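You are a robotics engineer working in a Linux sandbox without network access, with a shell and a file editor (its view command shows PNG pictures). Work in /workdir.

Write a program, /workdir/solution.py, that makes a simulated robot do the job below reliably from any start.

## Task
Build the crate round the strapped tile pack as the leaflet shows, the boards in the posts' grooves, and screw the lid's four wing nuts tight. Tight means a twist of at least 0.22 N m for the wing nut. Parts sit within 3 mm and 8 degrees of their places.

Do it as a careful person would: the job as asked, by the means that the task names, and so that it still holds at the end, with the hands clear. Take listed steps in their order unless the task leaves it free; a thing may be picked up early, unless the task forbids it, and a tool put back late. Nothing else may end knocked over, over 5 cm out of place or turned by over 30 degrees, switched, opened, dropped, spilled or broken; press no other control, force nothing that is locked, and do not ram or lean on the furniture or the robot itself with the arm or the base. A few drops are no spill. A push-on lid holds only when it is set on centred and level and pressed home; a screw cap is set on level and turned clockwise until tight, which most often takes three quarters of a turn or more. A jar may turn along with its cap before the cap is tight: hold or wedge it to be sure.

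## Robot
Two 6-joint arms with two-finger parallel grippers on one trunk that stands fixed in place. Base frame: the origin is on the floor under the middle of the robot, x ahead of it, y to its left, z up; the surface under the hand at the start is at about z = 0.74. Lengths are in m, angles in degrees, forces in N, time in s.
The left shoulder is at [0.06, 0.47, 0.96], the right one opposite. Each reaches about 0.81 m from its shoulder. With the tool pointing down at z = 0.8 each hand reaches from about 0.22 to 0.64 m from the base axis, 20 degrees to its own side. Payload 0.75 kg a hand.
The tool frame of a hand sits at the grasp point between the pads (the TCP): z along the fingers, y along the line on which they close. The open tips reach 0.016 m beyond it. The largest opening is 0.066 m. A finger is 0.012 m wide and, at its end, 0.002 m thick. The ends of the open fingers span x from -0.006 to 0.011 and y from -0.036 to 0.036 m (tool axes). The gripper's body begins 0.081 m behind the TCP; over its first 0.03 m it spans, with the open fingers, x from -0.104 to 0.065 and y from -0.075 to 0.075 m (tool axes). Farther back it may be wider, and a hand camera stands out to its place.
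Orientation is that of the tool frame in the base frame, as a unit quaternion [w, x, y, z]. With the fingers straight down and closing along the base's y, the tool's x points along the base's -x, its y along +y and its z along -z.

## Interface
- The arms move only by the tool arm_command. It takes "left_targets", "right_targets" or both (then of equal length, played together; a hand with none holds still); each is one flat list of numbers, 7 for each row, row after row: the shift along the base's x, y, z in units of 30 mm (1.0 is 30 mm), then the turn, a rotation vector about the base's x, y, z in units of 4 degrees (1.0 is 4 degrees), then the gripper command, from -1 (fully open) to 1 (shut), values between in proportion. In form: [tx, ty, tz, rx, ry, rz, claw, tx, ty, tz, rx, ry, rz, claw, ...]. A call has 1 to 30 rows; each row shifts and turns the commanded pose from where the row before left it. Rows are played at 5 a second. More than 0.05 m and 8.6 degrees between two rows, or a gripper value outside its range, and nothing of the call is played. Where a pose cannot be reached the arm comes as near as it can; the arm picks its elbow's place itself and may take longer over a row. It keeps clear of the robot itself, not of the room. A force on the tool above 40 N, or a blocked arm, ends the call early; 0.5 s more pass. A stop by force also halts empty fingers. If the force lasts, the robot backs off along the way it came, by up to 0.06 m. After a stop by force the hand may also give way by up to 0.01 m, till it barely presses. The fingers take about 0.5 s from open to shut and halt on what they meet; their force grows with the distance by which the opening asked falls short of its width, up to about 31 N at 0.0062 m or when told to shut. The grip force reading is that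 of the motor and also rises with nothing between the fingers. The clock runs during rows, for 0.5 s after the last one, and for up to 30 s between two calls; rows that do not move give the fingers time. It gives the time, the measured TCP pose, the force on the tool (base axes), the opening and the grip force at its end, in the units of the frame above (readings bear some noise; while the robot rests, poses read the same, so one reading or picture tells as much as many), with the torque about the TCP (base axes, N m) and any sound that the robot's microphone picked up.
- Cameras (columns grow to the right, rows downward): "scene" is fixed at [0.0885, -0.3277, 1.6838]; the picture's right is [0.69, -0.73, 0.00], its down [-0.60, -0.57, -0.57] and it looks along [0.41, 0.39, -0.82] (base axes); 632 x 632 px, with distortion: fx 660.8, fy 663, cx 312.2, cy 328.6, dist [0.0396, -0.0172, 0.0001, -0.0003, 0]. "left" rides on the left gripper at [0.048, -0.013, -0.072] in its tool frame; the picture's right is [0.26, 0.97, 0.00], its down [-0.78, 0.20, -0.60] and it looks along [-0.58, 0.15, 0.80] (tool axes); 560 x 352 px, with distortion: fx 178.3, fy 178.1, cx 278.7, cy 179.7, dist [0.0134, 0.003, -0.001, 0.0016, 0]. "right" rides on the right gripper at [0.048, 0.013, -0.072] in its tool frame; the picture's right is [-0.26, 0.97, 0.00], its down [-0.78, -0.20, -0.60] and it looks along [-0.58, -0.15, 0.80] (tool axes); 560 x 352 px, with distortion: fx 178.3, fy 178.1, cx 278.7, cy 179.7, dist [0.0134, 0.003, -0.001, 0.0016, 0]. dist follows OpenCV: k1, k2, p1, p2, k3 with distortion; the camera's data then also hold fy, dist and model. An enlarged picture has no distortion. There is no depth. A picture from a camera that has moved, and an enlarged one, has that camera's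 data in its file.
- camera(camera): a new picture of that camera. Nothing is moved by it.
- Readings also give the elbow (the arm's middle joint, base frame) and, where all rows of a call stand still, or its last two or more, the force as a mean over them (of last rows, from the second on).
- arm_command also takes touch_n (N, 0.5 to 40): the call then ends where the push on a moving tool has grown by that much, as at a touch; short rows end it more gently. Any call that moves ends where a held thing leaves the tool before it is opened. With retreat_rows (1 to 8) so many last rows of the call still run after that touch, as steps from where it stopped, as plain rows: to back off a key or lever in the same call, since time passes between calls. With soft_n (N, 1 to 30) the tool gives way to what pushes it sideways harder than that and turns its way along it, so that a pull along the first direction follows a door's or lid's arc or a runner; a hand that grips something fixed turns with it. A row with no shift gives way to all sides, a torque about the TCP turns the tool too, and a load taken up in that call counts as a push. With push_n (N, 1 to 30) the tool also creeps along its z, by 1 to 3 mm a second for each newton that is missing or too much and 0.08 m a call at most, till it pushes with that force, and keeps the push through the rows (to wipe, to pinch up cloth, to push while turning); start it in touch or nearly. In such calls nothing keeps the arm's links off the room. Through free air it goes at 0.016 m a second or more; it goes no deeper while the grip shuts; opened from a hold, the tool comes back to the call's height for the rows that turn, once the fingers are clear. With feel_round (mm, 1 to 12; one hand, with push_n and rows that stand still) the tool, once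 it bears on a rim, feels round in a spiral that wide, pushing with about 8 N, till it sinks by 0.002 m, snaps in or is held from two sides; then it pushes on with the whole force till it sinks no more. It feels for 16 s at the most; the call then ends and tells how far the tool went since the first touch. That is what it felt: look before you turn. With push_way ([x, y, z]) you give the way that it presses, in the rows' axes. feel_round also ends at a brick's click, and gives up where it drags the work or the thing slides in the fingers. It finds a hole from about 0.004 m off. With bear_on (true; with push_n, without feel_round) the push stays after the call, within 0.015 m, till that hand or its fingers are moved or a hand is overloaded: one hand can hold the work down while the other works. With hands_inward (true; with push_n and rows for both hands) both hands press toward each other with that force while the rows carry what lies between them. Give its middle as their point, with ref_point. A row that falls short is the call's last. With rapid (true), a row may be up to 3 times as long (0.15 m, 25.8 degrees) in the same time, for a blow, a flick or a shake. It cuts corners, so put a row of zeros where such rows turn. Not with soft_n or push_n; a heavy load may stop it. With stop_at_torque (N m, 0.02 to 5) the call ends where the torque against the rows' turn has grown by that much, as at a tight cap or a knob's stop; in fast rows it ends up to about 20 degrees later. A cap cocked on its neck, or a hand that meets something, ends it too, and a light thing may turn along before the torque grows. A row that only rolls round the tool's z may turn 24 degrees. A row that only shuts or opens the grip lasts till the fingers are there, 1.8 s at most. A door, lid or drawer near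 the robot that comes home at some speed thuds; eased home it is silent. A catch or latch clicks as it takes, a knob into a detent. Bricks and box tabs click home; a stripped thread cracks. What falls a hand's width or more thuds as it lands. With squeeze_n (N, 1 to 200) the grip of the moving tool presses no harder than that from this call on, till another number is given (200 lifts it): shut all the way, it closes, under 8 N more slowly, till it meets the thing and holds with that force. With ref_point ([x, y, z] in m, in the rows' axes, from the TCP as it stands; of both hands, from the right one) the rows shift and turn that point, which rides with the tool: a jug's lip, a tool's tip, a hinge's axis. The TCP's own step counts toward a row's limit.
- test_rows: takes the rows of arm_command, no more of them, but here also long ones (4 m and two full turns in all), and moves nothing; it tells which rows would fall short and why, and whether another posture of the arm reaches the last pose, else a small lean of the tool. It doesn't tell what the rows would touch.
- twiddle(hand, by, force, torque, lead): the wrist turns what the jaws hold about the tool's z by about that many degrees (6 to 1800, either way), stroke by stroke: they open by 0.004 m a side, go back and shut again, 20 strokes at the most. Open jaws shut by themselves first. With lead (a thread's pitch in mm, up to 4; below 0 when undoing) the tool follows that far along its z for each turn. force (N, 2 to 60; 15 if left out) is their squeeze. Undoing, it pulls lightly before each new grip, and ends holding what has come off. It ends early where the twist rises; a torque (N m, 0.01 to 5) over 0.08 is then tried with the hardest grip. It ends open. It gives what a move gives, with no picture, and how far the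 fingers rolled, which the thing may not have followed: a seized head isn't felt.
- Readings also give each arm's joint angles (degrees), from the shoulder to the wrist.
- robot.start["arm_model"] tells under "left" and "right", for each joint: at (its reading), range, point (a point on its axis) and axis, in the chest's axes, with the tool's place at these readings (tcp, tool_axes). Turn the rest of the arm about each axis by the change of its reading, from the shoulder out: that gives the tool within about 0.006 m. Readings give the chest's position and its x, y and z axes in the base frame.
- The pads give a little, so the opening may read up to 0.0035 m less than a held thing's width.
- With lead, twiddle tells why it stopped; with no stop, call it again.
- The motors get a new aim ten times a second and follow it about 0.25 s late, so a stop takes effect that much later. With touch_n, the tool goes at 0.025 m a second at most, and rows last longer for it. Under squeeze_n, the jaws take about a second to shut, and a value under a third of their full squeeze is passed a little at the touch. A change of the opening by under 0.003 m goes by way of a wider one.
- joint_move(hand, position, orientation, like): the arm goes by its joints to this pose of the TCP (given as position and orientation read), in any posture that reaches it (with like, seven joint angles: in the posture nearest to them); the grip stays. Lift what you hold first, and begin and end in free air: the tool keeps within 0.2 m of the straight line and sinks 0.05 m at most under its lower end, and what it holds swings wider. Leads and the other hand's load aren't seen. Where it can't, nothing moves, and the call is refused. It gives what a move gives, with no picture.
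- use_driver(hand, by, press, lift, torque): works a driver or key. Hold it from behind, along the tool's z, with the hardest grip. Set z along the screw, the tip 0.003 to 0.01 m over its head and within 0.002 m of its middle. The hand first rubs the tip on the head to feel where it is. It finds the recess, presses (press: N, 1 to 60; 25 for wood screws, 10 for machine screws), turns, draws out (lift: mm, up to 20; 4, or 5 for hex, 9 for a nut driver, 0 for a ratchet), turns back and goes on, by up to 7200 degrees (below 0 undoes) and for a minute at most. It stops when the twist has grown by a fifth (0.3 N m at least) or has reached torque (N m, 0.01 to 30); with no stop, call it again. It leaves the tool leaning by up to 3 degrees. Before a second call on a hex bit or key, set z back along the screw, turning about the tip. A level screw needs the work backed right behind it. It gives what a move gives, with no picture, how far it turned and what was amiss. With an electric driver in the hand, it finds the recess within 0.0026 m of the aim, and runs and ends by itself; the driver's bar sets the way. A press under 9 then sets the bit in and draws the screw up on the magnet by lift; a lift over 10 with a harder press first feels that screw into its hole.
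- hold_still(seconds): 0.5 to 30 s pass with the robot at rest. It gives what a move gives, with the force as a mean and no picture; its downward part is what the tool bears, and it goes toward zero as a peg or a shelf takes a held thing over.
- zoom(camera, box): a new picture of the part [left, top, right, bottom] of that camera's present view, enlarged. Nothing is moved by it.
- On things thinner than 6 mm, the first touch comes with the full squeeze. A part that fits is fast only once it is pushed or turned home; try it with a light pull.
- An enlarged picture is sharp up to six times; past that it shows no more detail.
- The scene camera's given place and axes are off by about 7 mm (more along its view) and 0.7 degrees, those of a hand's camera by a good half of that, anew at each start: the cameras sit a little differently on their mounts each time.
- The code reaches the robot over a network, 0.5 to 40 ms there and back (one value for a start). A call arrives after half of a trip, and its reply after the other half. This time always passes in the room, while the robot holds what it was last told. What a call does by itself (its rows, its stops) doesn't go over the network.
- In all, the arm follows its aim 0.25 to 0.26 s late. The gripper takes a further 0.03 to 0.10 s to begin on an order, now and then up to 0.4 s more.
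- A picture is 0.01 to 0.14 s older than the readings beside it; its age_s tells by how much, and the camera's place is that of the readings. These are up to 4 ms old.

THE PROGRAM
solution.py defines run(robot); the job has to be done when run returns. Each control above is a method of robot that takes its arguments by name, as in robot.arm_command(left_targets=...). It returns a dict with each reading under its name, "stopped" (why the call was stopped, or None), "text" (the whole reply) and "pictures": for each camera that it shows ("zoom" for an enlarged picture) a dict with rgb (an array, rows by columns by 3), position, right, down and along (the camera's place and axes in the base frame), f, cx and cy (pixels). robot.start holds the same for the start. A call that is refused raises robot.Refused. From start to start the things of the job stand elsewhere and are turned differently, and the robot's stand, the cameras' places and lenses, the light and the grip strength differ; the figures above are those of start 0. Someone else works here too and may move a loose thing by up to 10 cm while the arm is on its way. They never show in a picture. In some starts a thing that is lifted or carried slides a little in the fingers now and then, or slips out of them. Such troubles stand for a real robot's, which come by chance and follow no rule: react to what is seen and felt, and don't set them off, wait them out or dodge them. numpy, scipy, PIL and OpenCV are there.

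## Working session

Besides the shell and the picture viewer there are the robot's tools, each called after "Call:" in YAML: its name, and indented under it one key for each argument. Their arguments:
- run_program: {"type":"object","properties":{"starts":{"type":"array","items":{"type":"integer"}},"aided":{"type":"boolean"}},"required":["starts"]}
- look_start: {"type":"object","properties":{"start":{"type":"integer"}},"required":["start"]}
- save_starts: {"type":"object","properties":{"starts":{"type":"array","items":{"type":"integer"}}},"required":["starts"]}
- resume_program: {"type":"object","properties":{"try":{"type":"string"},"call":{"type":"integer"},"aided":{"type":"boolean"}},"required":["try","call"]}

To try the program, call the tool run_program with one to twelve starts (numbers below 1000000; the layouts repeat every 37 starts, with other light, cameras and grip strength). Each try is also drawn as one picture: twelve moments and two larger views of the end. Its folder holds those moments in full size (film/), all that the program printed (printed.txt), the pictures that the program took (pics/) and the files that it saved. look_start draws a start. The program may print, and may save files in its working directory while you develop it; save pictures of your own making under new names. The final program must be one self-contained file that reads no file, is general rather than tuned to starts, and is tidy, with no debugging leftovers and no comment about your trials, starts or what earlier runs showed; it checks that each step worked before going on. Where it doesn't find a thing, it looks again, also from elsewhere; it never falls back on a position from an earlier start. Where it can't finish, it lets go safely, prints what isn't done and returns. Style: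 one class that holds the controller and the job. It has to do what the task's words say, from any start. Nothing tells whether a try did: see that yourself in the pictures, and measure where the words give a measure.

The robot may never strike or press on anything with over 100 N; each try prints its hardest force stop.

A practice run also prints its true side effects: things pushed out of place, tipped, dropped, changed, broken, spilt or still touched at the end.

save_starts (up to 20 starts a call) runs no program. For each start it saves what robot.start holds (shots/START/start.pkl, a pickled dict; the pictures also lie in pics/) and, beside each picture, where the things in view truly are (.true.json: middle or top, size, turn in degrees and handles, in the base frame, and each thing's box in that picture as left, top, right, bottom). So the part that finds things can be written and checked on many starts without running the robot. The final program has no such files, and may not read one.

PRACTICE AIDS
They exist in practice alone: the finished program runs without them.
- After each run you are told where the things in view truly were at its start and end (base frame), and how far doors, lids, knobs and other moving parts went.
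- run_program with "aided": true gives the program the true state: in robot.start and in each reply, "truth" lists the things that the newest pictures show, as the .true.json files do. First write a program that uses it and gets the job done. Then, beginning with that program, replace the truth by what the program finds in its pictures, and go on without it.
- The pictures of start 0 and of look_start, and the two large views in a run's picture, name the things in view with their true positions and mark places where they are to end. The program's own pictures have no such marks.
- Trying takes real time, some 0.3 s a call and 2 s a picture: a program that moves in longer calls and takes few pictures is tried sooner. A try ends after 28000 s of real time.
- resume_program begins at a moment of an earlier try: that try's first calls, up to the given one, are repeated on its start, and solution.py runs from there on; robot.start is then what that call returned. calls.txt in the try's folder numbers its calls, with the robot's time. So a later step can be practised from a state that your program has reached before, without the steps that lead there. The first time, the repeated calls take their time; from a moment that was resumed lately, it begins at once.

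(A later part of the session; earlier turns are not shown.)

View /workdir/dev/a.png

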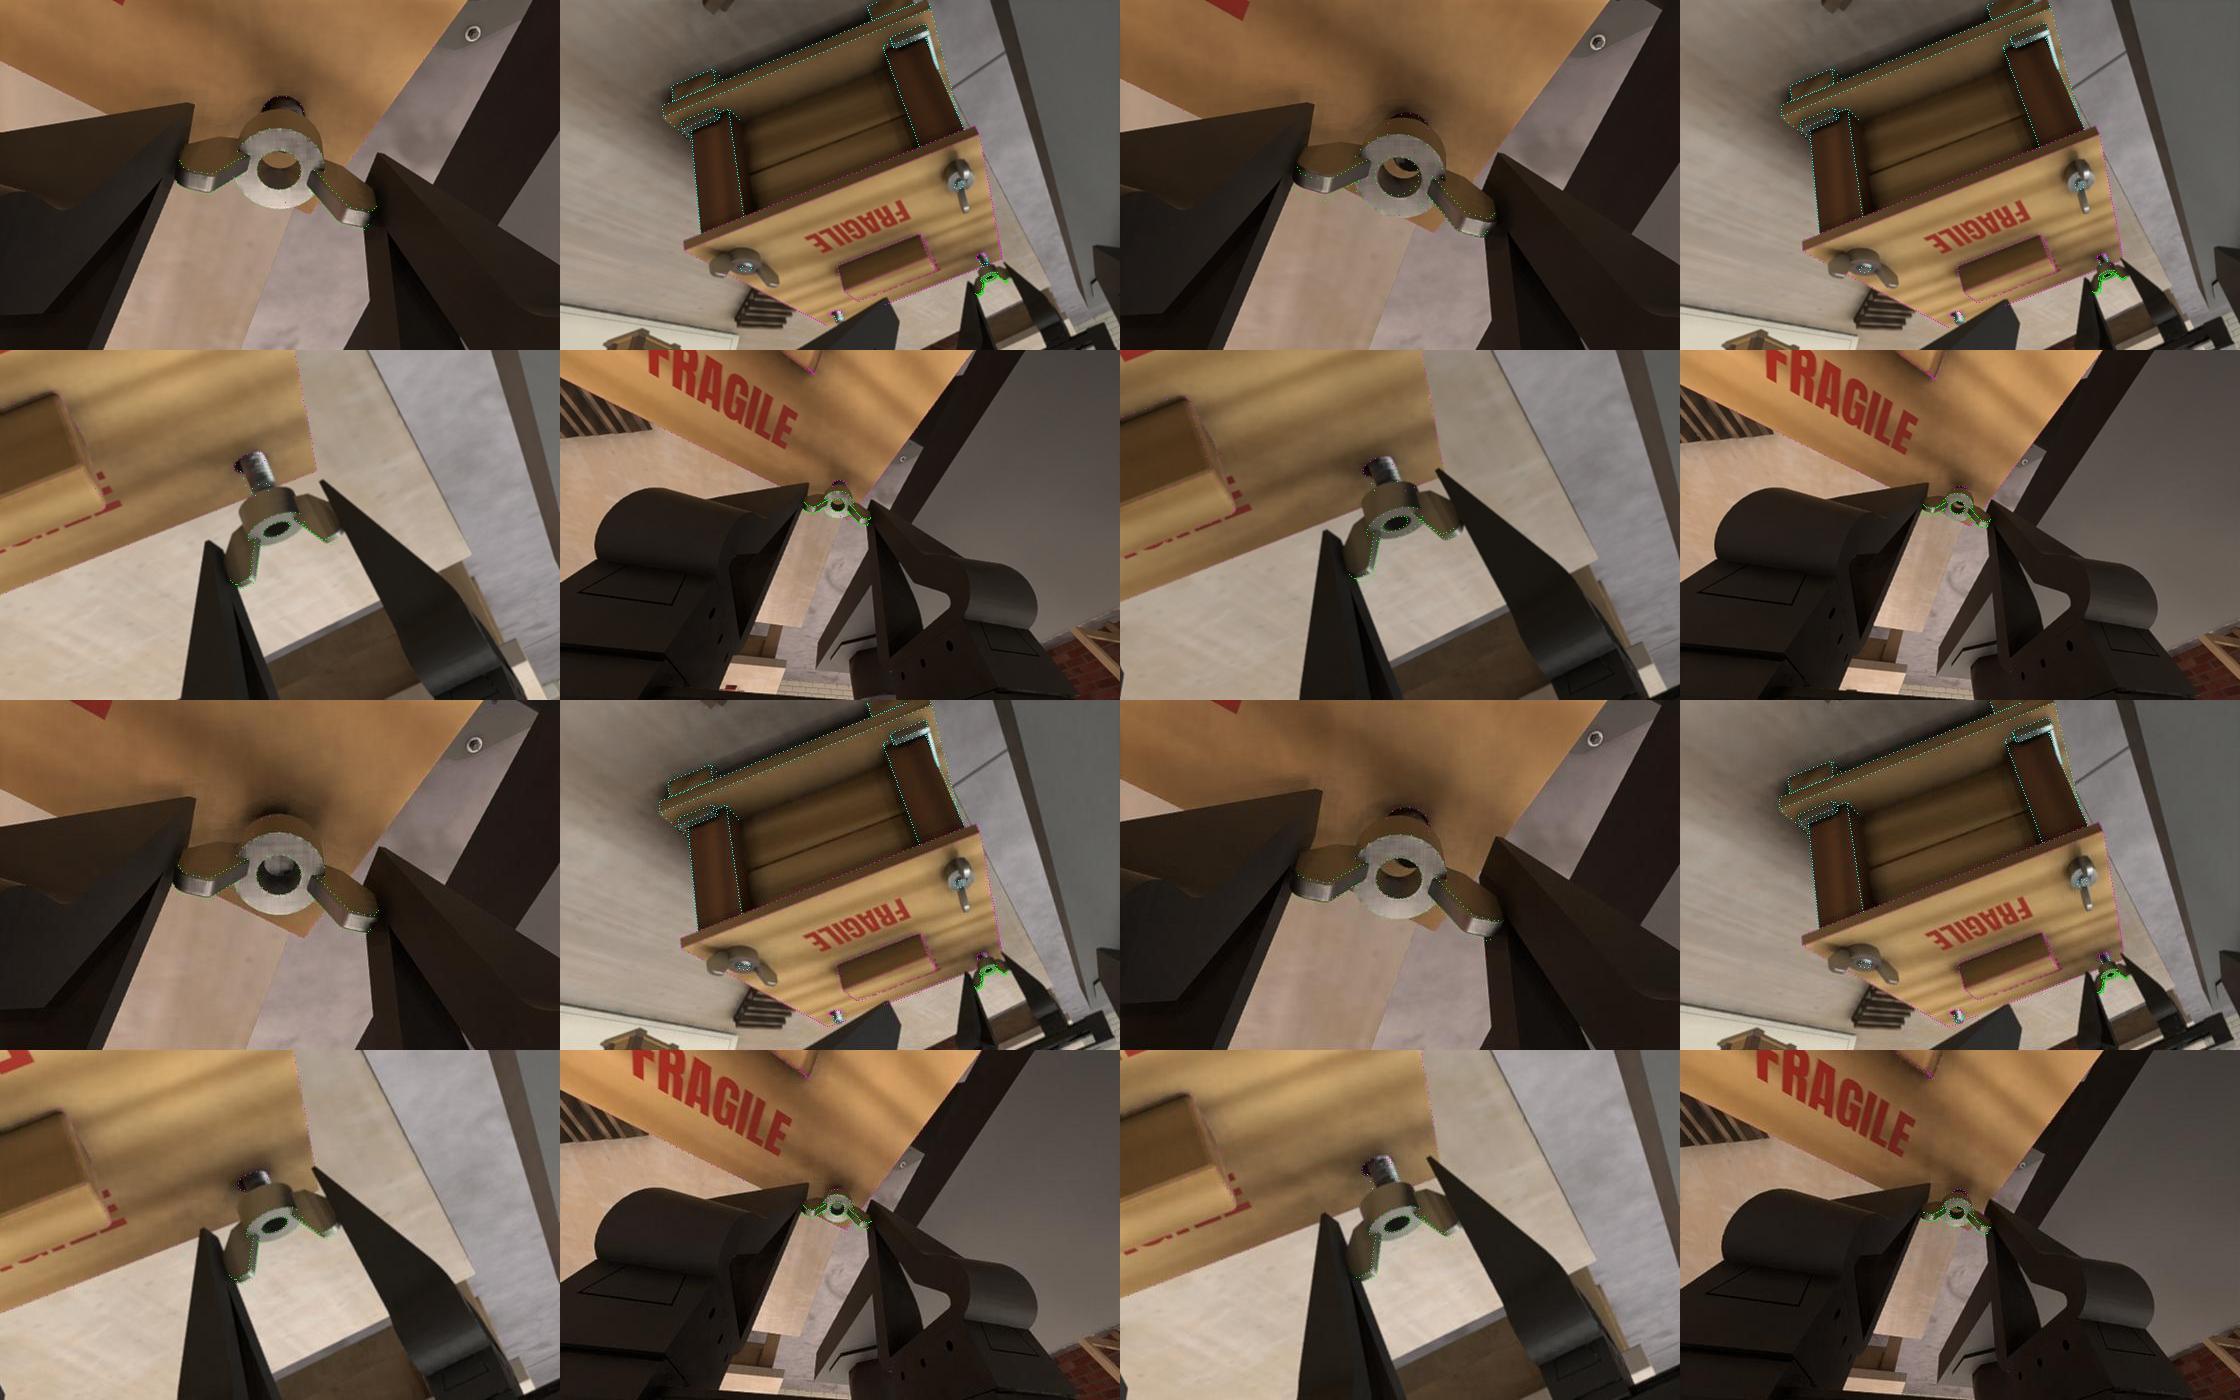

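```bash
cd /workdir; ls; ls runs | tail -20; wc -l src/*.py; cat src/a_geometry.py src/b_shapes.py src/c_vision.py
```

```text
dev
pics
runs
shots
solution.py
src
start0
042_start14
042_start15
042_start17
042_start26
042_start3
042_start4
042_start7
042_start9
043_start1
043_start11
043_start13
043_start26
044_start18
044_start19
044_start21
044_start22
044_start23
044_start24
044_start27
044_start28
   176 src/a_geometry.py
   161 src/b_shapes.py
   331 src/c_vision.py
   193 src/d_room.py
   240 src/e_control.py
   200 src/f_look.py
   351 src/g_handle.py
   253 src/h_job.py
  1905 total
"""Builds the tile crate with two soft arms, guided by the hand cameras."""
import contextlib
import functools
import itertools
from types import SimpleNamespace as Record

import cv2
import numpy as np
from scipy.sparse import coo_matrix, csgraph

MM = 0.001
DEG = np.pi / 180
UP = np.array([0.0, 0.0, 1.0])
TABLE = 0.74
HANDS = ("left", "right")
WORK_AREA = np.array([[0.15, -0.7], [0.88, 0.78]])

SHOULDER = {"left": np.array([0.06, 0.47, 0.96]), "right": np.array([0.06, -0.47, 0.96])}
JOINT_SIGNS = {"left": np.array([-1, 1, 1, -1, 1, -1]), "right": np.ones(6)}
UPPER_ARM, FOREARM, HAND_LENGTH, ARM_BEND = 0.30585, 0.3, 0.1997, np.arctan2(0.05955, 0.3)
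JOINT_LOW = np.array([-150, -95, 28, -120, 15, -166]) * DEG
JOINT_HIGH = np.array([150, 66, 165, 120, 120, 166]) * DEG
BENT = 42 * DEG


# ---------------------------------------------------------------- poses and arm kinematics

def rotation(vector):
    return cv2.Rodrigues(np.asarray(vector, float))[0]


def rotation_vector(R):
    """Rotation vector of R, exact also for very small turns."""
    v = np.array([R[2, 1] - R[1, 2], R[0, 2] - R[2, 0], R[1, 0] - R[0, 1]]) / 2
    return v if np.linalg.norm(v) < 1e-3 and np.trace(R) > 0 else cv2.Rodrigues(R)[0].ravel()


def turn_y(a):
    c, s = np.cos(a), np.sin(a)
    return np.array([[c, 0, s], [0, 1, 0], [-s, 0, c]])


def turn_z(a):
    c, s = np.cos(a), np.sin(a)
    return np.array([[c, -s, 0], [s, c, 0], [0, 0, 1]])


def pose(place=(0, 0, 0), R=None):
    T = np.eye(4)
    T[:3, 3] = place
    if R is not None:
        T[:3, :3] = R
    return T


def inverse(T):
    return pose(-T[:3, :3].T @ T[:3, 3], T[:3, :3].T)


def apply(T, points):
    return np.asarray(points) @ T[:3, :3].T + T[:3, 3]


def raised(T, height):
    return pose(UP * height) @ T


def on_table(x, y, yaw):
    return pose([x, y, TABLE], turn_z(yaw))


def yaw_of(T):
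    return np.arctan2(T[1, 0], T[0, 0])


def levelled(T, foot=0.0):
    """The pose set upright, that high above the table."""
    return raised(on_table(*T[:2, 3], yaw_of(T)), foot)


def wrapped(angle, period=2 * np.pi):
    return (angle + period / 2) % period - period / 2


def unit(v):
    return v / np.linalg.norm(v)


def small_pose(x):
    return pose(x[:3], rotation(x[3:]))


def pose_change(T):
    return np.r_[T[:3, 3], rotation_vector(T[:3, :3])]


def between(A, B, share):
    turn = rotation_vector(B[:3, :3] @ A[:3, :3].T)
    return pose(A[:3, 3] + (B[:3, 3] - A[:3, 3]) * share, rotation(turn * share) @ A[:3, :3])


def apart(A, B):
    """Distance and angle between two poses."""
    x = pose_change(inverse(A) @ B)
    return np.linalg.norm(x[:3]), np.linalg.norm(x[3:])


def pointing(place, heading, tilt):
    """Tool pose whose fingers point down, leaning by tilt toward the heading."""
    return pose(place, turn_z(heading) @ turn_y(np.pi - tilt))


def arm_chain(stand, q):
    """Tool pose, elbow, wrist and the six joint axes of the arm whose shoulder has the pose stand."""
    waist = stand[:3, :3] @ turn_z(q[0])
    elbow = stand[:3, 3] + (waist @ turn_y(q[1] + ARM_BEND))[:, 2] * UPPER_ARM
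    forearm = waist @ turn_y(q[1] + q[2])
    wrist = elbow + forearm[:, 2] * FOREARM
    rolled = forearm @ turn_z(q[3])
    R = rolled @ turn_y(q[4]) @ turn_z(q[5])
    axes = np.array([waist[:, 2], waist[:, 1], waist[:, 1], forearm[:, 2], rolled[:, 1], R[:, 2]])
    return pose(wrist + R[:, 2] * HAND_LENGTH, R), elbow, wrist, axes


def tool_at(stand, q):
    return arm_chain(stand, q)[0]


def joints_for(stand, T):
    """Elbow-up joint angles for the tool pose T; the arm is stretched toward a pose that is too far."""
    T = inverse(stand) @ T
    wrist = T[:3, 3] - HAND_LENGTH * T[:3, 2]
    d = min(max(np.linalg.norm(wrist), 0.02), UPPER_ARM + FOREARM - 1e-6)
    lean = np.arctan2(np.hypot(wrist[0], wrist[1]), wrist[2])
    waist = np.arctan2(wrist[1], wrist[0])
    shoulder = lean - np.arccos((UPPER_ARM ** 2 + d * d - FOREARM ** 2) / (2 * UPPER_ARM * d)) - ARM_BEND
    pitch = lean + np.arccos((FOREARM ** 2 + d * d - UPPER_ARM ** 2) / (2 * FOREARM * d))
    M = (turn_z(waist) @ turn_y(pitch)).T @ T[:3, :3]
    return np.array([waist, shoulder, pitch - shoulder, np.arctan2(M[1, 2], M[0, 2]),
                     np.arctan2(np.hypot(M[0, 2], M[1, 2]), M[2, 2]), np.arctan2(M[2, 1], -M[2, 0])])


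def within_reach(q):
    return bool(((q > JOINT_LOW) & (q < JOINT_HIGH)).all())


def sag_and_play(q):
    """How far each joint hangs behind its aim by weight, and how far friction lets it stop to either side of that."""
    T, elbow, wrist, _ = arm_chain(pose(), q)
    at_elbow, at_wrist, at_tool = np.array([elbow, wrist, T[:3, 3]]) @ turn_z(q[0])[:, 0]
    sag = [0, -2.5 * at_wrist - 0.6 * (at_tool - at_wrist), -1.3 * (at_wrist - at_elbow) - 0.5 * (at_tool - at_wrist), 0, 0, 0]
    return np.array(sag) * DEG, np.array([0.14, 0.6 + abs(at_wrist), 0.4, 0.14, 0.28, 0.13]) * DEG


def reading_pose(reply, hand):
    w, *v = reply[hand + "_orientation"]
    return pose(reply[hand + "_position"], rotation(unit(np.array(v)) * 2 * np.arctan2(np.linalg.norm(v), w)))


def reading_joints(reply, hand):
    """Joint angles that agree best with both the angles and the tool pose of a reply."""
    q = np.delete(reply[hand + "_joint angles"], 2) * DEG * JOINT_SIGNS[hand]
    (T, elbow, wrist, axes), read = arm_chain(pose(SHOULDER[hand]), q), reading_pose(reply, hand)
    levers = T[:3, 3] - np.array([SHOULDER[hand]] * 2 + [elbow] + [wrist] * 3)
    slopes = np.vstack([10 * np.cross(axes, levers).T, axes.T, np.eye(6)])
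    errors = np.r_[10 * (read - T)[:3, 3], rotation_vector(read[:3, :3] @ T[:3, :3].T), np.zeros(6)]
    return q + np.linalg.lstsq(slopes, errors, rcond=None)[0]


def claw_for(gap):
    return float(np.clip(1 - 2 * gap / 0.066, -1, 1))


def picture_pose(picture):
    u, _, vt = np.linalg.svd(np.array([picture["right"], picture["down"], picture["along"]]).T)
    return pose(picture["position"], u @ vt)


# ---------------------------------------------------------------- shapes of the parts (given in mm)

def rectangle(x0, x1, y0, y1):
    return [(x0, y0), (x1, y0), (x1, y1), (x0, y1)]


def prism(corners, z0, z1):
    """Edges of an upright prism."""
    sides = list(zip(corners, corners[1:] + corners[:1]))
    return [(*a, z, *b, z) for a, b in sides for z in (z0, z1)] + [(*a, z0, *a, z1) for a in corners]


def circle(x, y, z, radius, count=16):
    """A level circle as short tangents."""
    angles = np.arange(count) * 2 * np.pi / count
    return [(x + radius * c + 0.1 * s, y + radius * s - 0.1 * c, z, x + radius * c - 0.1 * s, y + radius * s + 0.1 * c, z)
            for c, s in zip(np.cos(angles), np.sin(angles))]


def solid(x0, x1, y0, y1, z0, z1):
    return min(x0, x1), min(y0, y1), min(z0, z1), max(x0, x1), max(y0, y1), max(z0, z1)


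def box_corners(low, high):
    return np.array(list(itertools.product(*zip(low, high))))


def measured(points, tangents, solids, rods):
    low, high = solids[:, :3].min(0), solids[:, 3:].max(0)
    return Record(points=points, tangents=tangents, solids=solids, rods=rods, low=low, high=high,
                  centre=(low + high) / 2, radius=np.linalg.norm(high - low) / 2, corners=box_corners(low, high))


def make_shape(edges, solids, spacing, rods=()):
    """Points along the edges with their directions, the solid boxes, and upright cylinders (x, y, z0, z1, r)."""
    edges = np.array(edges, float) * MM
    span = edges[:, 3:] - edges[:, :3]
    length = np.linalg.norm(span, axis=1)
    counts = np.maximum(1, np.round(length / (spacing * MM))).astype(int)
    index = np.repeat(np.arange(len(edges)), counts)
    share = np.concatenate([(np.arange(n) + 0.5) / n for n in counts])
    return measured(edges[index, :3] + span[index] * share[:, None], (span / length[:, None])[index],
                    np.array(solids, float) * MM, np.array(rods, float).reshape(-1, 5) * MM)


def joined(things):
    """One shape from things that stand square to each other; the first one gives the rods."""
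    boxes = [apply(thing.T, thing.shape.solids.reshape(-1, 2, 3)) for thing in things]
    return measured(np.vstack([apply(thing.T, thing.shape.points) for thing in things]),
                    np.vstack([thing.shape.tangents @ thing.T[:3, :3].T for thing in things]),
                    np.vstack([np.c_[box.min(1), box.max(1)] for box in boxes]), things[0].shape.rods)


def base_shape():
    edges = (prism(rectangle(-100, 100, -80, 80), 16.5, 27.9) + prism(rectangle(-58.5, 58.5, -21, 21), 28, 43.8)
             + prism(rectangle(-50.7, 50.7, -13.1, 13.1), 28, 43.8))
    solids, rods = [solid(-100, 100, -80, 80, 16.5, 27.9)], []
    for a in (-1, 1):
        edges += prism(rectangle(a * 59.6, a * 92.3, -79.8, 79.8), 0, 16.5)
        solids += [solid(a * 59.6, a * 92.3, -79.8, 79.8, 0, 16.5), solid(-58.5, 58.5, a * 13.1, a * 21, 27, 43.8),
                   solid(a * 50.7, a * 58.5, -21, 21, 27, 43.8)]
        for b in (-1, 1):
            x, y = 75 * a, 55 * b
            bracket = [(-8, 15.7), (15.7, 15.7), (15.7, -8), (18.4, -8), (18.4, 18.4), (-8, 18.4)]
            edges += prism([(x + a * u, y + b * v) for u, v in bracket], 28, 35.5) + circle(x, y, 151, 3, 8)
            solids += [solid(x - 2.6, x + 2.6, y - 2.6, y + 2.6, 28, 150.9),
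                       solid(x - 8 * a, x + 18.4 * a, y + 15.7 * b, y + 18.4 * b, 27, 35.5),
                       solid(x + 15.7 * a, x + 18.4 * a, y - 8 * b, y + 18.4 * b, 27, 35.5)]
            rods.append((x, y, 28, 149, 3.7))
    return make_shape(edges, solids, 3, rods)


def post_shape():
    """The grooves are in the +x and +y faces."""
    corners = [(-15, -15), (15, -15), (15, -4.6), (8, -4.6), (8, 4.6), (15, 4.6),
               (15, 15), (4.6, 15), (4.6, 8), (-4.6, 8), (-4.6, 15), (-15, 15)]
    edges = prism(corners, 0, 104) + circle(0, 0, 104, 4.5) + circle(0, 0, 0, 4.5)
    return make_shape(edges, [solid(-15, 8, -15, 8, 0, 104), solid(-15, 15, -15, -4.6, 0, 104),
                              solid(-15, -4.6, -15, 15, 0, 104), solid(4.6, 15, 4.6, 15, 0, 104)], 2.5)


def notches_shape():
    """The edges on a post's top that tell its four sides apart."""
    ends = [(15, -4.6, 8, -4.6), (8, -4.6, 8, 4.6), (8, 4.6, 15, 4.6), (-15, -4.6, -15, 4.6)]
    edges = [edge for x0, y0, x1, y1 in ends for edge in ((x0, y0, 104, x1, y1, 104), (y0, x0, 104, y1, x1, 104))]
    return make_shape(edges, [solid(-15, 15, -15, 15, 102, 104)], 1)


def board_shape(length, chamfer=1.2):
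    low, high = np.array([-length / 2, -4, 0]), np.array([length / 2, 4, 52])
    edges, solids = [], []
    for inset in chamfer * (1 - np.eye(3)):
        corners = box_corners(low + inset, high - inset)
        edges += [(*a, *b) for a, b in itertools.combinations(corners, 2) if (a != b).sum() == 1 and inset[a != b] > 0]
        solids.append((*corners[0], *corners[-1]))
    return make_shape(edges, solids, 2.5)


def rack_shape():
    """The stretch of a rack that holds one board."""
    solids = [solid(-30, 30, -20, 20, 0, 8), solid(-30, 30, -10.6, -4.6, 0, 22), solid(-30, 30, 4.6, 10.6, 0, 22)]
    return make_shape(prism(rectangle(-30, 30, -20, 20), 0, 8), solids, 4)


def pack_shape():
    edges = prism(rectangle(-49.3, 49.3, -11.7, 11.7), 0, 99.7)
    for x in (-30, -22, 22, 30):
        edges += [(x, -12, 100, x, 12, 100), (x, -12, 0, x, -12, 100), (x, 12, 0, x, 12, 100)]
    return make_shape(edges, [solid(-49.3, 49.3, -11.7, 11.7, 0, 99.7)], 3)


def lid_shape():
    edges = prism(rectangle(-94.8, 94.8, -74.8, 74.8), 0.2, 7.9) + prism(rectangle(-34.5, 34.5, -10.8, 10.8), 8, 31.7)
    for x, y in itertools.product((-75, 75), (-55, 55)):
        edges += circle(x, y, 8, 4.9)
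    return make_shape(edges, [solid(-94.8, 94.8, -74.8, 74.8, 0.2, 7.9), solid(-34.5, 34.5, -10.8, 10.8, 7, 31.7)], 3)


def nut_shape():
    """The wings stand out along x."""
    edges, solids = circle(0, 0, 8.5, 4.25, 20) + circle(0, 0, 8.5, 8.9, 28), [solid(-6.3, 6.3, -6.3, 6.3, 0, 8.4)]
    wing = [(6.3, 8.5), (12.5, 19.7), (17, 19.7), (19, 16), (19, 10)]
    for a in (-1, 1):
        edges += [(a * x0, y, z0, a * x1, y, z1) for (x0, z0), (x1, z1) in zip(wing, wing[1:]) for y in (-2.1, 2.1)]
        edges += [(a * 19, -2.1, 16, a * 19, 2.1, 16)]
        solids += [solid(a * 6.4, a * 12.5, -2.1, 2.1, 3, 9.5), solid(a * 12.5, a * 17, -2.1, 2.1, 7, 19.7),
                   solid(a * 10, a * 19, -2.1, 2.1, 9, 15), solid(-3, 3, 0, a * 8.3, 0, 8.4)]
    return make_shape(edges, solids, 1.2)


def leaflet_shape():
    def on_face(y, up):
        return up * 0.52, y, up * 0.854

    edges = [(*on_face(-y, up), *on_face(y, up)) for y, up in ((211, 1), (203, 96), (203, 184), (203, 271), (211, 301))]
    edges += [(*on_face(y, 0), *on_face(y, 301)) for y in (-211, 211)]
    return make_shape(edges, [solid(up * 0.52 + 2, 313 - up * 0.52, -210, 210, 0, up * 0.854) for up in range(10, 299, 16)], 8)


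def plate_shape():
    """The robot's own plate, which carries the arms, in the base frame."""
    return make_shape([(180, -600, 835, 180, 600, 835)], [solid(0, 181, -600, 600, 760, 836)], 100)


@functools.lru_cache(maxsize=None)
def gripper_shape(opening):
    """The gripper in the tool's axes, with the fingers that many mm apart."""
    profile = [(16, -3, 8, 2), (8, -6, 9, 6), (0, -9, 10, 10), (-10, -14, 12.5, 15), (-20, -19, 15, 20),
               (-30, -24, 18, 25), (-42, -31, 27, 28), (-56, -31, 27, 28), (-73, -25, 19, 28)]
    levels = np.r_[np.arange(16, -32, -4), -37, -44, -56, -73]
    x0, x1, thick = (np.interp(-levels, [-row[0] for row in profile], [row[k] for row in profile]) for k in (1, 2, 3))
    solids = [solid(x0[k], x1[k], side * opening / 2, side * (opening / 2 + thick[k]), levels[k], levels[k - 1])
              for k in range(1, len(levels)) for side in (-1, 1)]
    edges = [edge for box in solids for edge in prism(rectangle(box[0], box[3], box[1], box[4]), box[2], box[5])[1:8:2]]
    body = [solid(-26, 18, -75, 75, -100, -73), solid(15, 66, -25, 25, -95, -73), solid(-43, 20, -32, 32, -230, -100),
            solid(-116, -40, -28, 28, -140, -97)]
    for x0, y0, z0, x1, y1, z1 in body:
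        edges += prism(rectangle(x0, x1, y0, y1), z0, z1) + [(x, y0, z1, x, y1, z1) for x in np.arange(x0 + 11, x1, 11)]
    return make_shape(edges, solids + body, 7)


# ---------------------------------------------------------------- fitting shapes to pictures

def make_view(picture, camera, screens=(), doubt=None):
    """An undistorted picture with its gradients, the camera's pose and its doubt, and the things that hide parts of it."""
< truncated lines 381-448 >
...+ gy * ny, axis=2), np.linalg.norm(gy * nx - gx * ny, axis=2)
    before, here, after = across[:, :-2], across[:, 1:-1], across[:, 2:]
    peak = (here >= before) & (here > after)
    offsets = steps[1:-1] + np.where(peak, 0.5 * (before - after) / np.minimum(before - 2 * here + after, -1e-6), 0)
    strength = np.maximum(here - 1.5 * along[:, 1:-1], 0) * peak
    return offsets, strength ** 2 / (strength ** 2 + 4)


def edge_matches(view, thing, others, reach):
    """The edges within reach of a thing's outline, and how the outline moves with the thing and with the camera."""
    seen = seen_edges(view, thing.shape, thing.T, others)
    if not len(seen.points):
        return None
    n, local = seen.normals, seen.local
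    slope = np.c_[n, -(n * local[:, :2]).sum(1) / local[:, 2]] * view.focal / local[:, 2:]
    own, scale = slope @ seen.R, view.focal / np.median(local[:, 2])
    width = int(np.clip(np.ceil(reach * scale), 2, 40))
    offset, strength = edge_peaks(view, seen, width)
    levers, facing = seen.points - thing.shape.centre, own[:, :2] ** 2 / (own ** 2).sum(1, keepdims=True)
    return Record(by_thing=np.c_[own, np.cross(levers, own)], offset=offset, strength=strength,
                  sides=np.c_[facing * (levers[:, :2] > 0), facing * (levers[:, :2] < 0)],
                  by_camera=-np.c_[slope, np.cross(local, slope)], width=width, blur=max(0.8, 0.25 * MM * scale))


def fit_things(views, things, reaches=(4, 2, 1, 0.6), others=()):
    """Moves things, and the cameras that are in doubt, until the things' edges lie on those of the views.

    A thing's spread is how far it may lie from where it was: three shifts and three turns about its middle, in its own
    axes. Each fit has the pose, the count of its edge points in view, the share of them that were found (score), that
    share on its weakest side, and the information matrix.
    """
    fits = [Record(shape=thing.shape, T=thing.T) for thing in things]
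    views = [Record(**vars(view)) for view in views]
    doubt = next((view.doubt for view in views if view.doubt is not None), np.ones(6))
    stiffness = 1 / np.concatenate([thing.spread for thing in things] + [doubt]) ** 2
    moved = np.zeros(len(stiffness))
    for reach in reaches:
        matches = []
        for view, (k, fit) in itertools.product(views, enumerate(fits)):
            match = edge_matches(view, fit, [*others, *fits[:k], *fits[k + 1:]], reach * MM)
            if match:
                match.thing, match.J = k, np.zeros((len(match.offset), len(moved)))
                match.J[:, 6 * k:6 * k + 6] = match.by_thing
                match.J[:, -6:] = match.by_camera * (view.doubt is not None)
                matches.append(match)
        x = np.zeros(len(moved))
        for narrowing in np.geomspace(0.6, 0.15, 6):
            information, pull = np.diag(stiffness), -stiffness * moved
            for m in matches:
                sigma = max(0.5, m.width * narrowing)
                weight = m.strength * np.exp(-(m.offset - (m.J @ x)[:, None]) ** 2 / (2 * sigma ** 2))
                total = weight.sum(1)
                trust = total / (total + 0.3) / (4 * sigma ** 2)
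                information += m.J.T @ (m.J * trust[:, None])
                pull += m.J.T @ (trust * (weight * m.offset).sum(1) / (total + 1e-9))
            x = np.linalg.solve(information, pull)
        moved += x
        for fit, step in zip(fits, x.reshape(-1, 6)):
            fit.T = fit.T @ pose(fit.shape.centre) @ small_pose(step) @ pose(-fit.shape.centre)
        for view in views:
            view.camera = view.camera @ small_pose(x[-6:] * (view.doubt is not None))
    for k, fit in enumerate(fits):
        own = [m for m in matches if m.thing == k]
        found = np.concatenate([[], *((m.strength * np.exp(-(m.offset - (m.J @ x)[:, None]) ** 2 / (2 * m.blur ** 2))).max(1) for m in own)])
        sides = np.vstack([np.zeros((0, 4)), *(m.sides for m in own)])
        fit.count, fit.score, fit.weakest = len(found), found.sum() / max(len(found), 1), (found @ sides / (sides.sum(0) + 1)).min()
        fit.information, fit.views = information[6 * k:6 * k + 6, 6 * k:6 * k + 6], views
    return fits


def fit_shape(views, shape, T, spread, reaches=(4, 2, 1, 0.6), others=()):
    return fit_things(views, [Record(shape=shape, T=T, spread=spread)], reaches, others)[0]


def best_fit(views, shape, starts, spread, reaches, others=(), good=0.58):
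    """The best of the fits from several poses; that from the first is taken if it is good or nearly the best."""
    first = fit_shape(views, shape, starts[0], spread, reaches, others)
    if first.score > good:
        return first
    rest = max((fit_shape(views, shape, T, spread, reaches, others) for T in starts[1:]), key=lambda fit: fit.score, default=first)
    return rest if rest.score > first.score + 0.06 else first


def round_about(T, distance):
    """A pose, and eight more at that distance round it on the level."""
    return [T] + [pose(distance * turn_z(k * np.pi / 4)[0]) @ T for k in range(8)]


def spread_of(shift, height, tilt, yaw):
    """A spread from mm and degrees."""
    return np.array([shift * MM, shift * MM, height * MM, tilt * DEG, tilt * DEG, yaw * DEG])


def edge_layers(gx, gy, blur):
    """For eight directions, how much more edge there is near each pixel than round about."""
    layers, xx, xy, yy = [], (gx * gx).sum(2), (gx * gy).sum(2), (gy * gy).sum(2)
    for k in range(8):
        c, s = np.float32(np.cos(k * np.pi / 8)), np.float32(np.sin(k * np.pi / 8))
        across = np.clip(c * c * xx + 2 * c * s * xy + s * s * yy, 0, xx + yy)
        g = np.maximum(np.sqrt(across) - 1.5 * np.sqrt(xx + yy - across), 0)
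        edge = cv2.GaussianBlur(cv2.dilate(g * g / (g * g + 9), np.ones((3, 3))), (0, 0), blur)
        layers.append(edge - 0.7 * cv2.blur(edge, (31, 31)))
    return np.array(layers)


def layer_of(normals):
    return np.round(np.arctan2(normals[:, 1], normals[:, 0]) / (np.pi / 8)).astype(int) % 8


def slid_poses(view, shape, T, radius, others=(), count=3):
    """The poses, turned about the camera by up to radius pixels, at which the shape lies best on the picture."""
    seen = seen_edges(view, shape, T, others)
    if not len(seen.points):
        return []
    layers = np.pad(edge_layers(view.gx, view.gy, 2.0), ((0, 0), (radius, radius), (radius, radius)))
    votes = np.zeros((2 * radius + 1,) * 2, np.float32)
    for (u, v), k in zip(np.round(seen.uv).astype(int), layer_of(seen.normals)):
        votes += layers[k, v:v + 2 * radius + 1, u:u + 2 * radius + 1]
    rows, columns = np.nonzero(votes == cv2.dilate(votes, np.ones((9, 9))))
    start, poses = seen.uv.mean(0) - view.middle, []
    for i in np.argsort(-votes[rows, columns])[:count]:
        end = start + [columns[i] - radius, rows[i] - radius]
        turn = np.cross(unit(np.r_[start, view.focal]), unit(np.r_[end, view.focal]))
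        poses.append(view.camera @ pose(R=rotation(turn)) @ inverse(view.camera) @ T)
    return poses


# ---------------------------------------------------------------- searching pictures for parts

def make_kind(shape, number, period, cell, least, colour=None, spots=(), foot=0.0, heading=0.0):
    """A kind of part: how many there are, the turn after which it looks the same, and how it is recognised.

    cell is the grain of the search in mm, least the lowest score that counts, spots are places of the given colour.
    """
    return Record(shape=shape, number=number, period=period * DEG, cell=cell * MM, least=least, colour=colour,
                  spots=np.array(spots, float).reshape(-1, 3) * MM, foot=foot * MM, heading=heading)


KINDS = {
    "base": make_kind(base_shape(), 1, 180, 2.5, 0.45, "wood", [(0, 50, 28), (0, -50, 28)]),
    "leaflet": make_kind(leaflet_shape(), 1, 60, 5, 0.35),
    "lid": make_kind(lid_shape(), 1, 180, 2.5, 0.45, "wood", [(60, 0, 8), (-60, 0, 8)]),
    "pack": make_kind(pack_shape(), 1, 180, 1.5, 0.4, "green", [(12, 0, 100), (-12, 0, 100)]),
    "post": make_kind(post_shape(), 4, 360, 1, 0.45, "wood", [(-9, -9, 104), (10, -10, 104), (-10, 10, 104)]),
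    "long board": make_kind(board_shape(132), 4, 180, 1.3, 0.33, "wood", [(x, 0, 52) for x in (-58, -20, 20, 58)], 8),
    "short board": make_kind(board_shape(92), 4, 180, 1.3, 0.33, "wood", [(x, 0, 52) for x in (-38, 0, 38)], 8),
    "nut": make_kind(nut_shape(), 4, 180, 0.9, 0.3, "grey", [(0, 0, 8.5), (0, 6, 8.5), (0, -6, 8.5)]),
}
BASE, RACK, PLATE, NOTCHES = KINDS["base"].shape, rack_shape(), plate_shape(), notches_shape()
CRATE = make_shape(prism(rectangle(-100, 100, -80, 80), 0, 170), [solid(-100, 100, -80, 80, 0, 170)], 10)


def colour_mask(lab, colour):
    richness = np.hypot(lab[..., 1], lab[..., 2]) / (lab[..., 0] + 16)
    if colour == "wood":
        return (richness > 0.24) & (lab[..., 2] > lab[..., 1])
    return lab[..., 1] < -1 if colour == "green" else richness < 0.27


def top_edges(shape, cell):
    """The level edges that show from above, thinned out, as points and normals for each of the main heights."""
    p, boxes = shape.points[:, None], shape.solids
    under = ((p[..., :2] > boxes[:, :2] - 0.5 * MM) & (p[..., :2] < boxes[:, 3:5] + 0.5 * MM)).all(2)
    keep = (np.abs(shape.tangents[:, 2]) < 0.01) & ~(under & (boxes[:, 5] > p[..., 2] + 2 * MM)).any(1)
    points, normals = shape.points[keep], shape.tangents[keep] @ turn_z(np.pi / 2)
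    levels = np.round(points[:, 2] / (2 * cell))
    heights, counts = np.unique(levels, return_counts=True)
    stride = int(np.ceil(len(points) / 90))
    return [(points[levels == z][::stride], normals[levels == z][::stride]) for z in heights[counts > 0.1 * len(points)]]


def from_above(view, image, height, low, cell, size):
    """What the picture shows of a level plane, on a grid whose columns and rows run along x and y."""
    M = inverse(view.camera)
    K = np.array([[view.focal, 0, view.middle[0]], [0, view.focal, view.middle[1]], [0, 0, 1]])
    H = K @ np.c_[M[:3, :2] * cell, apply(M, [*low, height])]
    return cv2.warpPerspective(image, H, size, flags=cv2.INTER_LINEAR | cv2.WARP_INVERSE_MAP)


def likely_poses(view, kind, area, taken=(), count=8):
    """The places and turns on the table, within an area (low and high corner), where the view looks most like the kind."""
    shape, cell, z = kind.shape, kind.cell, TABLE + kind.foot
    rays = np.c_[(box_corners((0, 0), view.size) - view.middle) / view.focal, np.ones(4)] @ view.camera[:3, :3].T
    spots = view.camera[:2, 3] + rays[:, :2] * (view.camera[2, 3] - z) / np.maximum(-rays[:, 2:], 0.05)
    low, high = np.maximum(area[0], spots.min(0) - 0.05), np.minimum(area[1], spots.max(0) + 0.05)
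    if (high - low).min() < 4 * cell:
        return []
    border = int(np.hypot(*np.maximum(shape.high, -shape.low)[:2]) / cell) + 2
    columns, rows = ((high - low) / cell).astype(int).tolist()
    grid = (low - border * cell, cell, (columns + 2 * border, rows + 2 * border))
    shrink = cell * view.focal / np.linalg.norm(view.camera[:3, 3] - [*(low + high) / 2, z])
    lab = cv2.GaussianBlur(view.lab, (0, 0), max(0.3, 0.4 * shrink))

    def shifted(image, points):
        return [image[..., v:v + rows:2, u:u + columns:2] for u, v in np.round(points[:, :2] / cell).astype(int) + border]

    templates = []
    for points, normals in top_edges(shape, cell):
        inside = cv2.erode(from_above(view, np.ones(lab.shape[:2], np.uint8), z + points[0, 2], *grid), np.ones((7, 7)))
        gx, gy = (g * inside[..., None] for g in gradients(from_above(view, lab, z + points[0, 2], *grid)))
        templates.append((points, normals, edge_layers(gx, gy, 1.0)))
    free = np.ones(grid[2][::-1], np.uint8)
    if kind.colour:
        painted = colour_mask(from_above(view, lab, z + kind.spots[0, 2], *grid), kind.colour)
        free = cv2.dilate(painted.astype(np.uint8), np.ones((3, 3)))
    for thing in taken:
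        footprint = (apply(thing.T, thing.shape.corners)[:, :2] - grid[0]) / cell
        cv2.fillConvexPoly(free, cv2.convexHull(footprint.astype(np.int32)), 0)
    yaws = kind.heading + np.linspace(-0.5, 0.5, int(kind.period * border / 2.5), endpoint=False) * kind.period
    best, best_yaw = np.zeros((2, (rows + 1) // 2, (columns + 1) // 2), np.float32)
    for yaw in yaws:
        R, votes = turn_z(yaw).T, np.zeros_like(best)
        for points, normals, layers in templates:
            for piece, k in zip(shifted(layers, points @ R), layer_of(normals @ R)):
                votes += piece[k]
        for piece in shifted(free, kind.spots @ R):
            votes *= piece
        best_yaw[votes > best] = yaw
        best = np.maximum(best, votes)
    floor = max(0.4 * best.max(), 0.1 * sum(len(points) for points, _, _ in templates))
    v, u = np.nonzero((best == cv2.dilate(best, np.ones((7, 7)))) & (best > floor))
    return [raised(on_table(*(low + 2 * cell * np.array([u[i], v[i]])), best_yaw[v[i], u[i]]), kind.foot)
            for i in np.argsort(-best[v, u])[:count]]


def overlapping(a, b):
    """Whether the middle or an end of one thing lies over the footprint of the other."""
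    for one, other in ((a, b), (b, a)):
        probes = one.shape.centre + np.outer([-0.3, 0, 0.3], [one.shape.high[0] - one.shape.low[0], 0, 0])
        p = apply(inverse(other.T) @ one.T, probes)[:, :2]
        if ((p > other.shape.low[:2] - 4 * MM) & (p < other.shape.high[:2] + 4 * MM)).all(1).any():
            return True
    return False


def find_parts(view, kind, number, area, known=(), slack=1.0):
    """Up to that many places, apart from the known things, where a part of the kind may stand; the likeliest first.

    slack widens the heights and tilts allowed, for cameras whose poses are less sure.
    """
    spread, grain = spread_of(8, 1.5 * slack, 0.4 * slack, 8), kind.cell / MM
    fits = [fit_shape([view], kind.shape, T, spread, (3 * grain * slack, 3 * grain, 2 * grain, grain, 0.6), known)
            for T in likely_poses(view, kind, area, known, number + 3)]
    chosen, size = [], len(kind.shape.points)
    for fit in sorted(fits, key=lambda fit: -fit.score * fit.count / (fit.count + 0.1 * size)):
        if fit.score > 0.7 * kind.least and fit.count > 0.15 * size and not any(overlapping(fit, other) for other in [*known, *chosen]):
            chosen.append(fit)
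    return chosen[:number]


def closest_fit(view, kind, starts, others, reaches):
    """The fit of a part that stands at about one of the poses or, if it is a post, is turned from there by quarter turns."""
    fit = best_fit([view], kind.shape, starts, spread_of(4, 1, 0.5, 4), reaches, others)
    if kind is KINDS["post"]:
        turns = [fit.T @ pose(R=turn_z(k * np.pi / 2)) for k in range(4)]
        T = max(turns, key=lambda T: fit_shape([view], NOTCHES, T, spread_of(0.2, 0.2, 0.1, 0.3), (0.6,), others).score)
        fit = fit_shape([view], kind.shape, T, spread_of(2, 1, 0.5, 2), reaches[-2:], others)
    return fit
```

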